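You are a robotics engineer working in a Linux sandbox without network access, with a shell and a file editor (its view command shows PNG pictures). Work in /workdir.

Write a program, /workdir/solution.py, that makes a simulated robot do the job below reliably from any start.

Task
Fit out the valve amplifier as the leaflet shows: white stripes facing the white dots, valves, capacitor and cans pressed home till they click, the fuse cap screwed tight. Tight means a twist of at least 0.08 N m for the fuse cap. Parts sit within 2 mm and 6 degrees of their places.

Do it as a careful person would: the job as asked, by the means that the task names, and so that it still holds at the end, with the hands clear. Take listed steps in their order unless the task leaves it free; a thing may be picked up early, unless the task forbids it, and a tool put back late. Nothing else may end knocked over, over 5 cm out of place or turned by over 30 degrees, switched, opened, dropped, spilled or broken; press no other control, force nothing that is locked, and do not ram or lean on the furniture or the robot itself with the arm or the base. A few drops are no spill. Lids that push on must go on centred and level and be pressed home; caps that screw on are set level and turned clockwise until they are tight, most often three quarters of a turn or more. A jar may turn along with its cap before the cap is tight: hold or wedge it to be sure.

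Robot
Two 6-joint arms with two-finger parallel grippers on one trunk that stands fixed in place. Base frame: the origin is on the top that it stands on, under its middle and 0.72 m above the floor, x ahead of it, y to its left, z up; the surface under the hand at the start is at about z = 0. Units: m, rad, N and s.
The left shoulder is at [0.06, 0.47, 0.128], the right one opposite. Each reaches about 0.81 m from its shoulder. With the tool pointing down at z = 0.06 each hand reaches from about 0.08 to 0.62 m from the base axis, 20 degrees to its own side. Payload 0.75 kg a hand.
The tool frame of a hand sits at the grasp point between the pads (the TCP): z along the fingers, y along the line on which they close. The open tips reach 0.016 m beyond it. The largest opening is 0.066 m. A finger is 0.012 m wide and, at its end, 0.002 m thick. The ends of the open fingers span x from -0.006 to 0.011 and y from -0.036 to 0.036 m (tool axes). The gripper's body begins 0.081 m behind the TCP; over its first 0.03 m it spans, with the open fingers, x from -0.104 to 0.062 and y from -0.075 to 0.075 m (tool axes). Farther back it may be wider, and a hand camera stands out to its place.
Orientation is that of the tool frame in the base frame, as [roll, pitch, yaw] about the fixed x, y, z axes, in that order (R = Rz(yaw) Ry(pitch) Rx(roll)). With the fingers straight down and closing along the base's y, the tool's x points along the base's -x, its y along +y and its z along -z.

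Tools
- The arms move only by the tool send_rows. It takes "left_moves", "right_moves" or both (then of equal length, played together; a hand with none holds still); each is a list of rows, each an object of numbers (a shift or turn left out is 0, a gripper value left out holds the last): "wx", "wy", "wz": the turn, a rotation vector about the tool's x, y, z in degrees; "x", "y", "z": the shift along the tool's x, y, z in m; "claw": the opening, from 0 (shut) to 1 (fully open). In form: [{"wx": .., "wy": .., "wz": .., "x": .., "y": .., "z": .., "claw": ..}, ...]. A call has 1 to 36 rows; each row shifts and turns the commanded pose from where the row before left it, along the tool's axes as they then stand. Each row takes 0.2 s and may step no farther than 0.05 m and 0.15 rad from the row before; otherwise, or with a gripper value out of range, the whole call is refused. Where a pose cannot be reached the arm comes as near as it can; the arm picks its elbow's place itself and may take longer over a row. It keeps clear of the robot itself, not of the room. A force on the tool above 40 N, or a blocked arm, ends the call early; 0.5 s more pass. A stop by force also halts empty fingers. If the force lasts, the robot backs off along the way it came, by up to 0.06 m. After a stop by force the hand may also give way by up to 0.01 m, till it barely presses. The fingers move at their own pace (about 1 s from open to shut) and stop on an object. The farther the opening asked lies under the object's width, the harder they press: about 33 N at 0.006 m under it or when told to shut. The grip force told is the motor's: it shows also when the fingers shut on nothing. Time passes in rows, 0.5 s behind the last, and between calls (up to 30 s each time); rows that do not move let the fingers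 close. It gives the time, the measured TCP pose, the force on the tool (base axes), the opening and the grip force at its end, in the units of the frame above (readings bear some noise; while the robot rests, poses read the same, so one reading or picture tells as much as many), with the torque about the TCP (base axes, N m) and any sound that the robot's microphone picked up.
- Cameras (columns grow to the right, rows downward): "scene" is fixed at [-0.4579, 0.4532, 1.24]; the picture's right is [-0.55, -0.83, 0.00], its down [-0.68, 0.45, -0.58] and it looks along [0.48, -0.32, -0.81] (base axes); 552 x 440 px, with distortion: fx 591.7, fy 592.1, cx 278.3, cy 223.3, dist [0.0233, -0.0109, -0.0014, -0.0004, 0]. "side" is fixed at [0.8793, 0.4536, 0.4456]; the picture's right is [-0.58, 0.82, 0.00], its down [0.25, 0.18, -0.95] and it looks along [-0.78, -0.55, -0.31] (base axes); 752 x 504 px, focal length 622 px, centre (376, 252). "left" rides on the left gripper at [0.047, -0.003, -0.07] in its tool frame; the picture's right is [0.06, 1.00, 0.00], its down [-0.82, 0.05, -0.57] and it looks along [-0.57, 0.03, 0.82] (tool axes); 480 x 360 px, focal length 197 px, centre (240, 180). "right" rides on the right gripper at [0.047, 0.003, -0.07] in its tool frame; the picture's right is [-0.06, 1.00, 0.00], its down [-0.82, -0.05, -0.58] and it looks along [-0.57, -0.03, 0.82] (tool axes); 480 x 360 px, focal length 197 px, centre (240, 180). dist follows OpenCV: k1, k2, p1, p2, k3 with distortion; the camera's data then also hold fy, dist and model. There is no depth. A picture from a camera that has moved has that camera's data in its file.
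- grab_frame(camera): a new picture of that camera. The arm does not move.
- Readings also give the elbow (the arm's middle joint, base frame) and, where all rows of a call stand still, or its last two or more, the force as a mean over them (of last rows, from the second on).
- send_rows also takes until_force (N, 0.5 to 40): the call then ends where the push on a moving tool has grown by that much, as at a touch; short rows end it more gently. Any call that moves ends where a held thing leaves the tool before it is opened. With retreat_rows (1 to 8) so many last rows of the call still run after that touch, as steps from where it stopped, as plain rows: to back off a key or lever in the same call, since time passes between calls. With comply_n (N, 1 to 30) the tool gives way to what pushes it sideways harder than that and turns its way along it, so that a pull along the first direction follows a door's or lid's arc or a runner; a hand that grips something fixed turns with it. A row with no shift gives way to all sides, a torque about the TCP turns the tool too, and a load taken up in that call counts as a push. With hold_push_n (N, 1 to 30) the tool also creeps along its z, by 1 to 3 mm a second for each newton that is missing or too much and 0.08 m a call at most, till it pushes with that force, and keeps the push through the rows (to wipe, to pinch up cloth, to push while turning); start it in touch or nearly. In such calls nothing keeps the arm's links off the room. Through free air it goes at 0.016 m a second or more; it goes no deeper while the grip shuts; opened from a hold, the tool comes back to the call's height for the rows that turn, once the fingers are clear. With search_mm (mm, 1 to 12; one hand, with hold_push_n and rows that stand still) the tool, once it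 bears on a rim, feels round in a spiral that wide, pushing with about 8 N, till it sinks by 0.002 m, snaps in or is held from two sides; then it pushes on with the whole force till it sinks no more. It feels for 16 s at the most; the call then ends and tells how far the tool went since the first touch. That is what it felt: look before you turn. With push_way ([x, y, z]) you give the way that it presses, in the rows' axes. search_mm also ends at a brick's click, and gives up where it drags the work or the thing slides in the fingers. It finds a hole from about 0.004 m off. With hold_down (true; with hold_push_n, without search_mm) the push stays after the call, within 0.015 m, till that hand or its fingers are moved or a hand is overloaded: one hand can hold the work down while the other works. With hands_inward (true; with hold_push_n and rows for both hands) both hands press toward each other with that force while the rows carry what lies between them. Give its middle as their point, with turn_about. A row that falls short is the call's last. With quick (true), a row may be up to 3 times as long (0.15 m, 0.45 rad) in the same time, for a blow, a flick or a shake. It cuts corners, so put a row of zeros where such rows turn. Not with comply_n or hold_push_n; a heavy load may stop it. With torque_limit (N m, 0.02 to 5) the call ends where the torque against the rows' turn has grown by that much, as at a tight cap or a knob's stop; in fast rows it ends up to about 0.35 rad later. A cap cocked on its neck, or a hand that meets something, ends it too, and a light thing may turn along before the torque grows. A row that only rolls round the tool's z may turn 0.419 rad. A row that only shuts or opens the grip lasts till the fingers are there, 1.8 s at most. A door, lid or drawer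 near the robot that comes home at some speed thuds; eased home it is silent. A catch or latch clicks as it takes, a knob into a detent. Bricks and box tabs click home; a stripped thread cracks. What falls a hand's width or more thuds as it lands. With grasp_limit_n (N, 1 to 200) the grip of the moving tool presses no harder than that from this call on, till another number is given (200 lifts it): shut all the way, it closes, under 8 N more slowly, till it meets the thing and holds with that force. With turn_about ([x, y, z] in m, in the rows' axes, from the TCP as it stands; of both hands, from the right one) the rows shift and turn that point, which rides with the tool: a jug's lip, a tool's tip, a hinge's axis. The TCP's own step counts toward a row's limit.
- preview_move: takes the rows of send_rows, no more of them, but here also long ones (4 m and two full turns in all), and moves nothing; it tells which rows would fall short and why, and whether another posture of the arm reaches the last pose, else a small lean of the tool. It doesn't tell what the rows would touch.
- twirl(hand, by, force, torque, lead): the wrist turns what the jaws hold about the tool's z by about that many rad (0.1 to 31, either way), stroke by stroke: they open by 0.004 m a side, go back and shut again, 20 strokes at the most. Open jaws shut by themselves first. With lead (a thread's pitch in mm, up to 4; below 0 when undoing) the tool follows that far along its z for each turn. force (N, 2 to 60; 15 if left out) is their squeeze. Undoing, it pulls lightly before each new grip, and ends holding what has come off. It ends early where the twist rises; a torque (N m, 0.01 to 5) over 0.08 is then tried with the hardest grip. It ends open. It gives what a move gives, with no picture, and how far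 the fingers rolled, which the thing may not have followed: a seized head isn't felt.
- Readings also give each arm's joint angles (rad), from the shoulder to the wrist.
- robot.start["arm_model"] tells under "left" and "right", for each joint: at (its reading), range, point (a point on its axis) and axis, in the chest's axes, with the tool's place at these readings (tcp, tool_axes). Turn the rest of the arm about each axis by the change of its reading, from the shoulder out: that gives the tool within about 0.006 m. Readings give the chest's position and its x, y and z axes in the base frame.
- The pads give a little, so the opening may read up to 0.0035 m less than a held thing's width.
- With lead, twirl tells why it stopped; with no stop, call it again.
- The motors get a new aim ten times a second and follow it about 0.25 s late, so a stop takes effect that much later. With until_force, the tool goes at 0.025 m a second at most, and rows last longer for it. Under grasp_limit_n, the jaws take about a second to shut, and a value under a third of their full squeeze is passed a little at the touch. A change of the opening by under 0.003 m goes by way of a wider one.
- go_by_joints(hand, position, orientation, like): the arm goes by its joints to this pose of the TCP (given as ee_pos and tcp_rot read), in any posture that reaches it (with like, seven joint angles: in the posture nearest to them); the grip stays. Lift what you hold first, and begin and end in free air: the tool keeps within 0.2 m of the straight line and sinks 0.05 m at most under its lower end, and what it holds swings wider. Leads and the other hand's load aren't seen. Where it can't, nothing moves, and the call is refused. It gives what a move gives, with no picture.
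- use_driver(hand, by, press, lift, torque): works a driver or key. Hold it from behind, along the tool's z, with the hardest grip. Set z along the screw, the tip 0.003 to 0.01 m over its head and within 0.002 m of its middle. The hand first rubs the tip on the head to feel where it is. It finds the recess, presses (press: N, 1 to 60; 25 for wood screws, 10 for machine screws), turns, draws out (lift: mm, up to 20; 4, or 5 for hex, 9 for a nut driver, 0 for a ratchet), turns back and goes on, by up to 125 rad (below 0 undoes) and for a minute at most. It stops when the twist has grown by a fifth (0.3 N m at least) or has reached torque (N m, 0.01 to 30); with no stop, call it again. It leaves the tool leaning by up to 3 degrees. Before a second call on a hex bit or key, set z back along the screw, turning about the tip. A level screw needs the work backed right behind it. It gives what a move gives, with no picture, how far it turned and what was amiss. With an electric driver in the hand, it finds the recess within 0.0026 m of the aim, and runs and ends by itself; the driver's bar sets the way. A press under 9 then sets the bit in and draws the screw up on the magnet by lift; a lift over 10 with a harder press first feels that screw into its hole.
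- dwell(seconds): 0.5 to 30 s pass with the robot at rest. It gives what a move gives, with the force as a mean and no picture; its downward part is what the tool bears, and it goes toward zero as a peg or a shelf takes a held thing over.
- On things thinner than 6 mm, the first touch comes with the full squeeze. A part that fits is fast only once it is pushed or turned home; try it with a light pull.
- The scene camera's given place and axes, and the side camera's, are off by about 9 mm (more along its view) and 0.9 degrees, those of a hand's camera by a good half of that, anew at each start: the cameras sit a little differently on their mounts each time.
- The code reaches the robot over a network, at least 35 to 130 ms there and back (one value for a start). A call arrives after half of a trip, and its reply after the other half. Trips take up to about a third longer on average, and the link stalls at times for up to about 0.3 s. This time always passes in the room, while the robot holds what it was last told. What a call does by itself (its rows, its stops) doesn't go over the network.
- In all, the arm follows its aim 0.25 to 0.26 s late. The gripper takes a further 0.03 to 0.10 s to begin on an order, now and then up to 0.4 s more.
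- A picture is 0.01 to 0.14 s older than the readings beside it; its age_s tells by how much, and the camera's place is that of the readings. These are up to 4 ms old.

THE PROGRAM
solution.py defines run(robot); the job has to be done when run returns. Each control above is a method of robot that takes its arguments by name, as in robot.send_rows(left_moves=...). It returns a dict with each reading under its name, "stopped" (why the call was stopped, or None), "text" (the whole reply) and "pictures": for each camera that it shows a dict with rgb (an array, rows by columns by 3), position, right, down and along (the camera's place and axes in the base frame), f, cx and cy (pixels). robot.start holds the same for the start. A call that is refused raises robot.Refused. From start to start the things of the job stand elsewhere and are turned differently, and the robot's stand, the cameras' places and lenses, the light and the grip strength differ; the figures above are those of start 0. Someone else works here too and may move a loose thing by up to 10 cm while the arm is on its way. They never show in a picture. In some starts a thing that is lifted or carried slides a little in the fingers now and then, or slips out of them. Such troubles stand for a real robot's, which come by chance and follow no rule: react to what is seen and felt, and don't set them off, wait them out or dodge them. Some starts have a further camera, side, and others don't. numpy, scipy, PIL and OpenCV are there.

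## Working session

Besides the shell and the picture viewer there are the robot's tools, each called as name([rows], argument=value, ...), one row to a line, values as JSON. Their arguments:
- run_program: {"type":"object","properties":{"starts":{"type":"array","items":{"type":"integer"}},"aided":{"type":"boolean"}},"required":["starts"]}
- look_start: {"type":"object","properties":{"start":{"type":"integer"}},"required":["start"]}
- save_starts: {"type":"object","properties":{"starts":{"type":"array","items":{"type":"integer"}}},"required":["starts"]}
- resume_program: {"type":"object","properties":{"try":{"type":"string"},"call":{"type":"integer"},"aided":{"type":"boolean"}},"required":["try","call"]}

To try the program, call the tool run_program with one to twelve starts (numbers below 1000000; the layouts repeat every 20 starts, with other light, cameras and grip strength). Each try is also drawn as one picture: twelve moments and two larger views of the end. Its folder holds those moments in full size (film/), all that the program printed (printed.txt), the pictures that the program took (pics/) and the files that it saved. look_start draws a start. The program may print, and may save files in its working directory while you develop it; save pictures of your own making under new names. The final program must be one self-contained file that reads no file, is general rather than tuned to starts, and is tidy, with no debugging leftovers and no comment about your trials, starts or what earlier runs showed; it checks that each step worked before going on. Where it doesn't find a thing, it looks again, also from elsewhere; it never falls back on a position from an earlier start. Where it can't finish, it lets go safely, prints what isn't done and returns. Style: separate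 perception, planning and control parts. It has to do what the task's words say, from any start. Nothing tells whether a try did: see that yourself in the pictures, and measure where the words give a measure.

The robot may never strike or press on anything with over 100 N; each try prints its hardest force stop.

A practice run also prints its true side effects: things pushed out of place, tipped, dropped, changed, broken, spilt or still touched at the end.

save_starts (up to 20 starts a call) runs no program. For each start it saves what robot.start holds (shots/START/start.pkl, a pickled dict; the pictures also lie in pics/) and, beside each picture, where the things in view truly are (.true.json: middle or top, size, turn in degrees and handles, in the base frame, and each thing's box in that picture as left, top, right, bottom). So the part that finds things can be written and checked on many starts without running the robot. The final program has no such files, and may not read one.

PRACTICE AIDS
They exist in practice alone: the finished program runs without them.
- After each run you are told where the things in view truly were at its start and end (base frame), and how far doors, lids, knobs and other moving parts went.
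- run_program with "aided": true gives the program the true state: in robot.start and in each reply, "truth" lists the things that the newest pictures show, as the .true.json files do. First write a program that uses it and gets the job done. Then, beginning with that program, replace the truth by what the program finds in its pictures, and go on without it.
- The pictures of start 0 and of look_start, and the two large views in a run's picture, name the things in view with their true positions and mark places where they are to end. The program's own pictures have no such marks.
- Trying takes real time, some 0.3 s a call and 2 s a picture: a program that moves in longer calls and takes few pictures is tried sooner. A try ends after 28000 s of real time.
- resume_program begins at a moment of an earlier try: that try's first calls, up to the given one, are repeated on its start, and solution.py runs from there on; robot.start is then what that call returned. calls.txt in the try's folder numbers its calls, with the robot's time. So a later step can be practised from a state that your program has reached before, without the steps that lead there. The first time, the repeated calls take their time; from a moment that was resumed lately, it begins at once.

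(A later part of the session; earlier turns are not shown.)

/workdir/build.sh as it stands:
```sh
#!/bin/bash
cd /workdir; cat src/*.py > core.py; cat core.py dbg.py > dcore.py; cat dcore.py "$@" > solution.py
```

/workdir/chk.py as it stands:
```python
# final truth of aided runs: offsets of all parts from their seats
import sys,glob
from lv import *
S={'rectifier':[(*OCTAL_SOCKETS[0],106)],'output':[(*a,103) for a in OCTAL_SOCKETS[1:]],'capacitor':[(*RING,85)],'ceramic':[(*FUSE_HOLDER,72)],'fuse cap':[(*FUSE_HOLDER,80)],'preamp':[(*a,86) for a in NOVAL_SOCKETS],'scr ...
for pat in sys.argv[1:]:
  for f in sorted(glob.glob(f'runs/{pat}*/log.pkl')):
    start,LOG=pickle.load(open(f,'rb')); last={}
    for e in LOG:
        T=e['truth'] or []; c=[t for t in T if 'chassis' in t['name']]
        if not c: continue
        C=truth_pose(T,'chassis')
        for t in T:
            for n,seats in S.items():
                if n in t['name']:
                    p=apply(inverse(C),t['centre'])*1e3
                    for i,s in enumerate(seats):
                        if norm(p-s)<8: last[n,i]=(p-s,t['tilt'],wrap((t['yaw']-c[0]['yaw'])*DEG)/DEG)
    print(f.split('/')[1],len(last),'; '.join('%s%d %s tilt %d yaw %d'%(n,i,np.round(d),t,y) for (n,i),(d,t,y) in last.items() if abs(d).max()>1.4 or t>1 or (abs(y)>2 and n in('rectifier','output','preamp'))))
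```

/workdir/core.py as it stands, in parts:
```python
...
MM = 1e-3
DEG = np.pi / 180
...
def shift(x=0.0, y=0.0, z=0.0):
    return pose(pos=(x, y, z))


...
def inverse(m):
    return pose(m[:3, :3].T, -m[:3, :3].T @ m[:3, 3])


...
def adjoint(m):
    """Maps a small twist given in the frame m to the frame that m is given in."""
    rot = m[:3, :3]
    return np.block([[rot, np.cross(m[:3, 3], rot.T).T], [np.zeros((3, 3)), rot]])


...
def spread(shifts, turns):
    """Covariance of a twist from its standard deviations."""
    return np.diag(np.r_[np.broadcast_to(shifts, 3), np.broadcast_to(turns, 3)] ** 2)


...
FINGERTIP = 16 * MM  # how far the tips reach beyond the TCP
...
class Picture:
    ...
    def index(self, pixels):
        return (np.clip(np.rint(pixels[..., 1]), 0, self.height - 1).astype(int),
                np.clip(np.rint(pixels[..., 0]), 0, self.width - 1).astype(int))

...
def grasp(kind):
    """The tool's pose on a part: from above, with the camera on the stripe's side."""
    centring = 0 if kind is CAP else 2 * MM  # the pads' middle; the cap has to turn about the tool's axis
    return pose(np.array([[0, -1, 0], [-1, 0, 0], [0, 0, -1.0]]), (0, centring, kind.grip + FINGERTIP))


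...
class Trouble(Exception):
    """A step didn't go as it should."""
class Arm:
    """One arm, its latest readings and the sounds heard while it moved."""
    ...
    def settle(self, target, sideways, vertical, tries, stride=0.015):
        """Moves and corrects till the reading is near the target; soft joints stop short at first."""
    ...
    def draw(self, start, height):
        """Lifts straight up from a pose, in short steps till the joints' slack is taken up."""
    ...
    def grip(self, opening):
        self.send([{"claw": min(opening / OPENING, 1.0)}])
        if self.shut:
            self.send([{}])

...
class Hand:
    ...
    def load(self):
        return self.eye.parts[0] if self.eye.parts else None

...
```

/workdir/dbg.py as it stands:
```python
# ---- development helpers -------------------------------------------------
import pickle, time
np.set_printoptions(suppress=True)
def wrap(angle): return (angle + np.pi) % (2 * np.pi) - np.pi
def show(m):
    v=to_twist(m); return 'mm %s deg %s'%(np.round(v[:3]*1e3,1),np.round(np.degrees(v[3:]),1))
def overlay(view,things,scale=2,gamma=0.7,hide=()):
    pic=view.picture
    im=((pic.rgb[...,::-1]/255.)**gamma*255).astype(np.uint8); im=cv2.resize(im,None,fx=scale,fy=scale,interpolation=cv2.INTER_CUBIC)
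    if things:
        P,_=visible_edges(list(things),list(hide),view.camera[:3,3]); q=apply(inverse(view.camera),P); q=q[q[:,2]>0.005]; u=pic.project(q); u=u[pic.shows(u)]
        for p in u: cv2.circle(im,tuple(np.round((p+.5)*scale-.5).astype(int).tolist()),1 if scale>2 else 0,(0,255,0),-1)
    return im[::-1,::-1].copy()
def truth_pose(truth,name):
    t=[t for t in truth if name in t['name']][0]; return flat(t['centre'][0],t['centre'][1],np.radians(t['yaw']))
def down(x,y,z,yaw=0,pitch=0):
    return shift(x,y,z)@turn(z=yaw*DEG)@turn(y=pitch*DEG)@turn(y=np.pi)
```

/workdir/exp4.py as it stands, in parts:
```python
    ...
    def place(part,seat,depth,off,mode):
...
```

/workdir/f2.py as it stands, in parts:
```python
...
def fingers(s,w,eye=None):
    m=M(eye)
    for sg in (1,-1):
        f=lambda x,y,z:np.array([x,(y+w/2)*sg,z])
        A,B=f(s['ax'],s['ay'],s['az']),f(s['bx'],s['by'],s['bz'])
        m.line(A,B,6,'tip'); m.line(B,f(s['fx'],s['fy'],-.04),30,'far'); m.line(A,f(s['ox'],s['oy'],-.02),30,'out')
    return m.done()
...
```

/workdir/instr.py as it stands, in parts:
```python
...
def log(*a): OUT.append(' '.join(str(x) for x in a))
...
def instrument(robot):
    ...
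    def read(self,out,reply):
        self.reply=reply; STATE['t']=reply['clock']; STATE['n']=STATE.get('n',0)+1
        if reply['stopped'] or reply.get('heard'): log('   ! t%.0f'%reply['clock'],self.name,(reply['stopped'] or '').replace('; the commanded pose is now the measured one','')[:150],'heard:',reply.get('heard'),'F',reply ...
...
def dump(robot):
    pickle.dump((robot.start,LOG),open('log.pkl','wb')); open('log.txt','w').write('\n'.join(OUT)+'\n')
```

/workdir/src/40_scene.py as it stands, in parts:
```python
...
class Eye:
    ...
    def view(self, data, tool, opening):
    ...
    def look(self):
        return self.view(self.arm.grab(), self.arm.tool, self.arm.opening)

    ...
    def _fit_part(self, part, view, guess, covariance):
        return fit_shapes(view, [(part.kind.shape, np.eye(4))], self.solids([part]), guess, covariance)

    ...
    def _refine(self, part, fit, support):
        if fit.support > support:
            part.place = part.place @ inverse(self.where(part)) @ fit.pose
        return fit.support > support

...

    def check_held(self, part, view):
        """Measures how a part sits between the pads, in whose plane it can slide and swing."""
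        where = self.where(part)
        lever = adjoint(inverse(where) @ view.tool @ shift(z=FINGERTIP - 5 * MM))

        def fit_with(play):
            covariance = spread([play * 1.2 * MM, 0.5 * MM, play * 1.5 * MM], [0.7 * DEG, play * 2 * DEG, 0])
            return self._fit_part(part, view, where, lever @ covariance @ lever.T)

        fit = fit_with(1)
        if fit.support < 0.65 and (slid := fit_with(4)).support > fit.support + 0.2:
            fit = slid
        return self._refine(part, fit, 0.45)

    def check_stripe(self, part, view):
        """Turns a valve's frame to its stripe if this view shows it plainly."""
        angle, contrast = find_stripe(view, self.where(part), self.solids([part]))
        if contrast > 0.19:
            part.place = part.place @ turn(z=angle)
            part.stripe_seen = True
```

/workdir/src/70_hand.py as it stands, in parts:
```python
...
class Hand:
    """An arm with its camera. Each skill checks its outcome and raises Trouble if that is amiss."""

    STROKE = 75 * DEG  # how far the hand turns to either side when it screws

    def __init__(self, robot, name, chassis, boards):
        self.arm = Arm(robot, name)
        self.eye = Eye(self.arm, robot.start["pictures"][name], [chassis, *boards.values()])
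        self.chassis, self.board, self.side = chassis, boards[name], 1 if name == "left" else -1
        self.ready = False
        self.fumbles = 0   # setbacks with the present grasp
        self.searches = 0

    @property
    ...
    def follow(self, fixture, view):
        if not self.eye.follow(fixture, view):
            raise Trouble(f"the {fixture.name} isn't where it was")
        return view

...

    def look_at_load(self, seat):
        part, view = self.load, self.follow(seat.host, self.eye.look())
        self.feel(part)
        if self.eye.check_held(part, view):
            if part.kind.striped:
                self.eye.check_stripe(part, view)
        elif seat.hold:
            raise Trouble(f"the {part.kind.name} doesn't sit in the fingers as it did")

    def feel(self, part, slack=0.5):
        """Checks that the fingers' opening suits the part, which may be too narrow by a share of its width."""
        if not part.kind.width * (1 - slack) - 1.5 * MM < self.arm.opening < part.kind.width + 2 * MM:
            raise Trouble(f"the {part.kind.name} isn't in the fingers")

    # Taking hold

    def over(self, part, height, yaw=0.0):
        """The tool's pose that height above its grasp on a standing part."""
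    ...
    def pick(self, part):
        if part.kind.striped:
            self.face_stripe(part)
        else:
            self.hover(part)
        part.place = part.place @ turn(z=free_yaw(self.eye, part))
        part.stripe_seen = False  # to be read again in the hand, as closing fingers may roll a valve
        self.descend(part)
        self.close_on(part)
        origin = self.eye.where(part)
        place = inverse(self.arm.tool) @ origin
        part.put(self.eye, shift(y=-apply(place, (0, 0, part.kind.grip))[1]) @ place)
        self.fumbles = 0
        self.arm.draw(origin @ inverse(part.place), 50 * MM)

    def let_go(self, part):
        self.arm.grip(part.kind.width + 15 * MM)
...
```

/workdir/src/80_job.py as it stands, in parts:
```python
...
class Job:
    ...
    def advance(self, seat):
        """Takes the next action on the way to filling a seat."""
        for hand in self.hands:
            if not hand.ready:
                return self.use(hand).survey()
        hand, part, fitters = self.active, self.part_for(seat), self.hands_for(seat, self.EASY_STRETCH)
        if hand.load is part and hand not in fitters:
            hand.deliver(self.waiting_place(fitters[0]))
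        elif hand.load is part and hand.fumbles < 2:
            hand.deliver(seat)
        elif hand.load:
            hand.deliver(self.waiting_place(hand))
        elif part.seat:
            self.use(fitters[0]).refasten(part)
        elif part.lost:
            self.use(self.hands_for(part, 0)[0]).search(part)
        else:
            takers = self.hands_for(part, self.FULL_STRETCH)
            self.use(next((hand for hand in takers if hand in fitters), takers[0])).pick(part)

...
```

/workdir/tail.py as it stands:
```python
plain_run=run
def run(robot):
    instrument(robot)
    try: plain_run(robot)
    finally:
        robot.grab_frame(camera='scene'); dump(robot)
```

View /workdir/v/a.png

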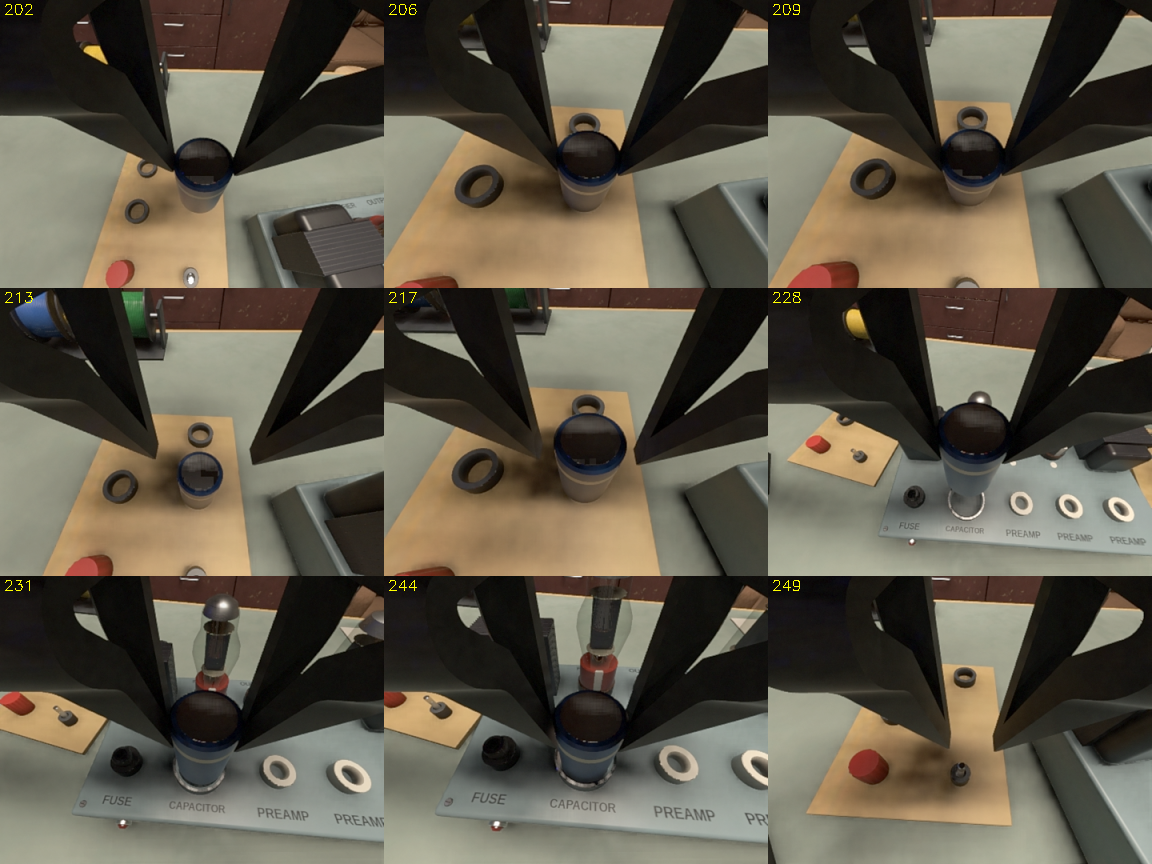

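```bash
cd /workdir && python3 - <<'EOF'
import re
p='src/40_scene.py'; s=open(p).read()
a=s.index('    def check_held(self'); b=s.index('    def check_stripe(self')
s=s[:a]+'''    def check_held(self, part, view):
        """Measures how a part sits between the pads, in which it can slide down and swing."""
        def fit_with(sag, slide, swing):
            where = shift(*view.tool[:3, 2] * sag) @ self.where(part)
            lever = adjoint(inverse(where) @ view.tool @ shift(z=FINGERTIP - 5 * MM))
            covariance = spread([1.2 * MM, 0.5 * MM, slide], [0.7 * DEG, swing, 0])
            return self._fit_part(part, view, where, lever @ covariance @ lever.T)

        fit = fit_with(0, 1.5 * MM, 2 * DEG)
        if fit.support < 0.75:
            slid = fit_with(part.kind.height / 8, part.kind.height / 8, 4 * DEG if fit.support > 0.45 else 8 * DEG)
            if (slid.support - fit.support) * fit.count > 3:
                fit = slid
        return self._refine(part, fit, 0.45)

'''+s[b:]
open(p,'w').write(s)
p='src/70_hand.py'; s=open(p).read()
a=s.index('    def look_at_load(self'); b=s.index('    def feel(self')
s=s[:a]+'''    def look_at_load(self, seat):
        self.check_load(self.follow(seat.host, self.eye.look()), strict=seat.hold is not None)

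    def check_load(self, view, strict=True):
        """Measures how the load sits in the fingers. To be fitted it has to sit well; to be stood down, not."""
        part = self.load
        self.feel(part)
        seen = self.eye.check_held(part, view)
        if seen and part.kind.striped:
            self.eye.check_stripe(part, view)
        if strict and not seen:
            raise Trouble(f"the {part.kind.name} doesn't sit in the fingers as it did")
        if strict and part.place[2, 3] > grasp(part.kind)[2, 3] + 7 * MM:
            self.fumbles = self.FUMBLES
            raise Trouble(f"the {part.kind.name} has slid down in the fingers")

'''+s[b:]
s=s.replace('''        self.arm.draw(origin @ inverse(part.place), 50 * MM)
''','''        self.arm.draw(origin @ inverse(part.place), 50 * MM)
        self.check_load(self.eye.look())
''')
s=s.replace('''when it screws
''','''when it screws
    FUMBLES = 2        # after so many setbacks with one grasp the part is stood down and taken anew
''')
open(p,'w').write(s)
p='src/80_job.py'; s=open(p).read()
s=s.replace('hand.fumbles < 2','hand.fumbles < hand.FUMBLES'); open(p,'w').write(s)
EOF
cat inj2.py; echo ----; cat inj1.py | head -60
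```

```text
plain_run=run
def run(robot):
    instrument(robot)
    try:
        job=Job(robot); job.PATIENCE=3
        seats={s.label:s for s in job.seats}; done=set()
        def once(k):
            if k in done: return False
            done.add(k); log('INJECT',k); return True
        ca=Hand.carry
        def carry(s,seat):
            if once(seat.kind.name):
                if seat.kind in(CAPACITOR,CAN): s.arm.move(shift(-0.004,0.005,0.02)@s.arm.tool)
                s.arm.send([{'claw':(seat.kind.width+10*MM)/OPENING}]); s.arm.move(shift(z=0.06)@s.arm.tool); s.arm.grip(0)
                raise Trouble('slipped')
            return ca(s,seat)
        Hand.carry=carry
        for n in 'rectifier','capacitor','fuse','fuse cap','left preamp valve','left can':
            job.seats=[seats[n]]; job.work(); print(n,'undone' if job.undone() else 'ok')
            if job.active.load: job.withdraw()
        job.withdraw()
    finally:
        robot.grab_frame(camera='scene'); dump(robot)
----
plain_run=run
def run(robot):
    instrument(robot)
    try:
        job=Job(robot)
        job.seats=[s for s in job.seats if s.label in('capacitor','left preamp valve','left can')]
        for s in job.seats: s.place=s.place@turn(z=45*DEG)
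        done=set()
        def once(k):
            if k in done: return False
            done.add(k); log('INJECT',k); return True
        ap,ca=Hand.approach,Hand.carry
        def approach(s,p,*a):
            if p.kind is CAPACITOR and once('board'):
                t=s.eye.tracks[p.host]; t.pose=t.pose@flat(-0.05,0.04,12*DEG); p.host.pose=t.pose
            if p.kind is CAN and once('can'): p.place=p.place@shift(0.05,-0.06)
            return ap(s,p,*a)
        def carry(s,seat):
            if seat.kind is PREAMP and once('chassis'):
                t=s.eye.tracks[seat.host]; t.pose=t.pose@flat(0.06,0.03,-10*DEG); seat.host.pose=t.pose
            if seat.kind in (CAN,CAPACITOR) and once('slide '+seat.kind.name):
                c=shift(z=11*MM); s.load.place=c@shift(x=3*MM,z=4*MM)@turn(y=7*DEG)@inverse(c)@s.load.place
            return ca(s,seat)
        Hand.approach,Hand.carry=approach,carry
        job.work(); job.withdraw(); print([s.label for s in job.undone()])
    finally:
        robot.grab_frame(camera='scene'); dump(robot)
```

```bash
cd /workdir && cat > inj3.py <<'EOF'
plain_run=run
def run(robot):
    instrument(robot)
    todo={'rectifier':[14],'output valve':[5,0,18],'capacitor':[16],'fuse':[4],'fuse cap':[5.5],'preamp valve':[12,0,5],'can':[5,15]}
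    dr=Arm.draw
    def draw(s,start,height):
        hand=[h for h in STATE['hands'] if h.arm is s][0]; k=hand.load.kind
        d=todo[k.name].pop(0) if todo[k.name] else 0
        if d:
            log('INJECT slide',d); up=start@shift(z=-d*MM)
            s.grip(k.width+10*MM); dr(s,start,d*MM); s.settle(up,1*MM,1.2*MM,6); s.grip(0); start=up
        dr(s,start,height)
    Arm.draw=draw
    try: plain_run(robot)
    finally:
        robot.grab_frame(camera='scene'); dump(robot)
EOF
./build.sh instr.py inj3.py
```

```text
(no output)
```

run_program(starts=[3,8], aided=true)

```text
start 3: the program ran to its end; ended at 1066 s after 775 calls; force stops 0; side effects: none; picture: runs/028_start3/film.png
truly, at the start (base frame, m): amplifier chassis middle [0.172, -0.006, 0.058], turned -81.0 degrees; ceramic fuse middle [0.177, 0.256, 0.025], turned -94.0 degrees; rectifier valve middle [0.319, 0.325, 0.059], turned -54.0 degrees; output valve middle [0.313, 0.245, 0.056], turned -149.0 degrees; output valve middle [0.251, 0.33, 0.056], turned -69.0 degrees; smoothing capacitor middle [0.245, 0.25, 0.038], turned -94.0 degrees; fuse cap middle [0.183, 0.335, 0.022], turned -94.0 degrees; preamp valve middle [0.194, -0.236, 0.037], turned -90.0 degrees; preamp valve middle [0.26, -0.236, 0.037], turned -90.0 degrees; preamp valve middle [0.326, -0.236, 0.037], turned -90.0 degrees; screening can middle [0.194, -0.304, 0.041], turned -90.0 degrees; screening can middle [0.26, -0.304, 0.041], turned -90.0 degrees; screening can middle [0.326, -0.304, 0.041], turned -90.0 degrees; small valve board middle [0.26, -0.27, 0.009], turned -90.0 degrees; large valve board middle [0.248, 0.29, 0.012], turned -94.0 degrees; head cover middle [0.515, -0.04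, -0.118], turned -90.0 degrees
truly, at the end (base frame, m): amplifier chassis middle [0.172, -0.006, 0.058], turned -81.0 degrees; ceramic fuse middle [0.115, 0.113, 0.072], turned -80.0 degrees; rectifier valve middle [0.203, 0.056, 0.106], turned -81.0 degrees; output valve middle [0.212, 0.0, 0.103], turned -81.0 degrees; output valve middle [0.22, -0.055, 0.103], turned -81.0 degrees; smoothing capacitor middle [0.125, 0.052, 0.085], turned -82.0 degrees; fuse cap middle [0.115, 0.113, 0.08], turned -78.0 degrees; preamp valve middle [0.135, -0.012, 0.086], turned -80.0 degrees; preamp valve middle [0.143, -0.067, 0.086], turned -81.0 degrees; preamp valve middle [0.152, -0.122, 0.086], turned -81.0 degrees; screening can middle [0.135, -0.012, 0.088], turned -81.0 degrees; screening can middle [0.143, -0.067, 0.088], turned -81.0 degrees; screening can middle [0.152, -0.122, 0.088], turned -80.0 degrees; large valve board middle [0.247, 0.292, 0.012], turned -94.0 degrees; small valve board middle [0.259, -0.272, 0.009], turned -89.0 degrees; amplifier leaflet middle [0.504, -0.467, 0.133], turned -94.0 degrees
Setback: the rectifier has slid down in the fingers.
Setback: the output valve has slid down in the fingers.
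Setback: the capacitor has slid down in the fingers.
Setback: the preamp valve has slid down in the fingers.
Setback: the can has slid down in the fingers.
The amplifier is fitted out.

start 8: the program ran to its end; ended at 1092 s after 788 calls; force stops 0; side effects: none; picture: runs/028_start8/film.png
truly, at the start (base frame, m): amplifier chassis middle [0.193, 0.007, 0.058], turned -100.0 degrees; ceramic fuse middle [0.188, 0.256, 0.025], turned -95.0 degrees; rectifier valve middle [0.33, 0.325, 0.059], turned -55.0 degrees; output valve middle [0.323, 0.245, 0.056], turned -150.0 degrees; output valve middle [0.262, 0.33, 0.056], turned -70.0 degrees; smoothing capacitor middle [0.256, 0.251, 0.038], turned -95.0 degrees; fuse cap middle [0.194, 0.336, 0.022], turned -95.0 degrees; preamp valve middle [0.194, -0.236, 0.037], turned -90.0 degrees; preamp valve middle [0.26, -0.236, 0.037], turned -90.0 degrees; preamp valve middle [0.326, -0.236, 0.037], turned -90.0 degrees; screening can middle [0.194, -0.304, 0.041], turned -90.0 degrees; screening can middle [0.26, -0.304, 0.041], turned -90.0 degrees; screening can middle [0.326, -0.304, 0.041], turned -90.0 degrees; small valve board middle [0.26, -0.27, 0.009], turned -90.0 degrees; large valve board middle [0.259, 0.29, 0.012], turned -95.0 degrees; amplifier leaflet middle [0.483, -0.453, 0.133], turned -89.0 degrees
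truly, at the end (base frame, m): amplifier chassis middle [0.193, 0.007, 0.058], turned -100.0 degrees; ceramic fuse middle [0.177, 0.138, 0.072], turned -101.0 degrees; rectifier valve middle [0.242, 0.056, 0.106], turned -100.0 degrees; output valve middle [0.232, 0.0, 0.103], turned -100.0 degrees; output valve middle [0.223, -0.055, 0.103], turned -99.0 degrees; smoothing capacitor middle [0.166, 0.076, 0.085], turned -99.0 degrees; fuse cap middle [0.177, 0.138, 0.08], turned -95.0 degrees; preamp valve middle [0.155, 0.014, 0.086], turned -99.0 degrees; preamp valve middle [0.146, -0.042, 0.086], turned -100.0 degrees; preamp valve middle [0.136, -0.097, 0.086], turned -100.0 degrees; screening can middle [0.155, 0.014, 0.088], turned -99.0 degrees; screening can middle [0.146, -0.042, 0.088], turned -99.0 degrees; screening can middle [0.136, -0.097, 0.088], turned -100.0 degrees; large valve board middle [0.256, 0.292, 0.012], turned -94.0 degrees; small valve board middle [0.257, -0.273, 0.009], turned -89.0 degrees; amplifier leaflet middle [0.483, -0.453, 0.133], turned -89.0 degrees
Setback: the rectifier has slid down in the fingers.
Setback: the output valve has slid down in the fingers.
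Setback: the capacitor has slid down in the fingers.
Setback: the preamp valve has slid down in the fingers.
Setback: the can has slid down in the fingers.
The amplifier is fitted out.
```

```bash
cd /workdir && python3 chk.py 028; python3 sm.py 028_start3 | cut -c1-150 | head -50; ./build.sh instr.py tail.py
```

```text
028_start3 12 
028_start8 12 
##### 028_start3
== t64 left pick rectifier
        T rectifier valve [0.318, 0.325, 0.108] yaw -55.0 tilt 1 (49 mm)
      rectifier held 0.48/85 mm [-0.1 -0.7 -4.3] deg [ 3.4 -0.1  0. ]
TROUBLE t101 the rectifier has slid down in the fingers
== t108 left insert waiting rectifier
      rectifier held 0.74/100 mm [-0.2  0.1 12.1] deg [0. 0. 0.]
== t127 left pick rectifier
        T rectifier valve [0.318, 0.325, 0.109] yaw -94.0 tilt 0 (50 mm)
== t156 left insert rectifier
      rectifier held 0.71/98 mm [-0.1 -0.2 12.2] deg [-0.1  0.1 -0. ]
== t170 left pick output valve
        T output valve [0.313, 0.245, 0.105] yaw -150.0 tilt 1 (49 mm)
== t229 left pick output valve
        T output valve [0.252, 0.329, 0.106] yaw -69.0 tilt 0 (50 mm)
== t276 right pick output valve
  [34] t280 chassis 0.77/949 mm [ 10.9 -10.8  -3. ] deg [-3.3 -3.5 -0.2]
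        T output valve [0.161, 0.016, 0.157] yaw -82.0 tilt 1 (56 mm)
      output valve held 0.77/93 mm [ 0.2 -0.3 -4.4] deg [ 0.1 -0.2  0. ]
TROUBLE t310 the output valve has slid down in the fingers
== t328 right pick output valve
        T output valve [0.158, 0.018, 0.147] yaw -81.0 tilt 0 (45 mm)
      output valve held 0.72/93 mm [ 0.5 -0.6 10.5] deg [ 0.1 -0.4 -0. ]
== t344 right carry right output valve
      output valve held 0.74/93 mm [ 0.2  0.  11.4] deg [-0. -0.  0.]
== t352 right insert right output valve
      output valve held 0.74/93 mm [ 0.3  0.3 11.4] deg [ 0.2 -0.1 -0. ]
== t371 left pick capacitor
        T smoothing capacitor [0.243, 0.253, 0.088] yaw -95.0 tilt 1 (50 mm)
      capacitor held 0.40/98 mm [-0.1 -2.2 -4.1] deg [1.7 0.6 0. ]
      capacitor held 0.86/110 mm [-0.7 -0.5 -9.1] deg [-0.5  0.7 -0. ]
TROUBLE t394 the capacitor has slid down in the fingers
== t418 left pick capacitor
        T smoothing capacitor [0.243, 0.252, 0.086] yaw -95.0 tilt 0 (48 mm)
== t462 left pick fuse
        T ceramic fuse [0.178, 0.257, 0.076] yaw -93.0 tilt 0 (51 mm)
== t488 left insert fuse
      fuse held 0.74/10 mm [0.1 0.1 3.8] deg [-1.3  0.   0. ]
== t513 left pick fuse cap
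        T fuse cap [0.183, 0.336, 0.071] yaw -93.0 tilt 0 (49 mm)
      fuse cap held 0.67/30 mm [ 0.2 -0.3 -3.3] deg [ 1.2 -0.  -0. ]
== t681 right pick preamp valve
        T preamp valve [0.196, -0.238, 0.086] yaw -91.0 tilt 1 (49 mm)
      preamp valve held 0.59/25 mm [-0.  -1.5 -2.6] deg [ 3.6 -0.2 -0. ]
      preamp valve held 0.83/32 mm [ 0.5 -1.6 -5.6] deg [-1.2 -0.5 -0. ]
TROUBLE t704 the preamp valve has slid down in the fingers
== t709 right carry waiting preamp valve
      preamp valve held 0.68/32 mm [0.1 0.9 6.2] deg [ 1.  -0.1 -0. ]
== t728 right pick preamp valve
        T preamp valve [0.196, -0.236, 0.086] yaw -90.0 tilt 1 (49 mm)
```

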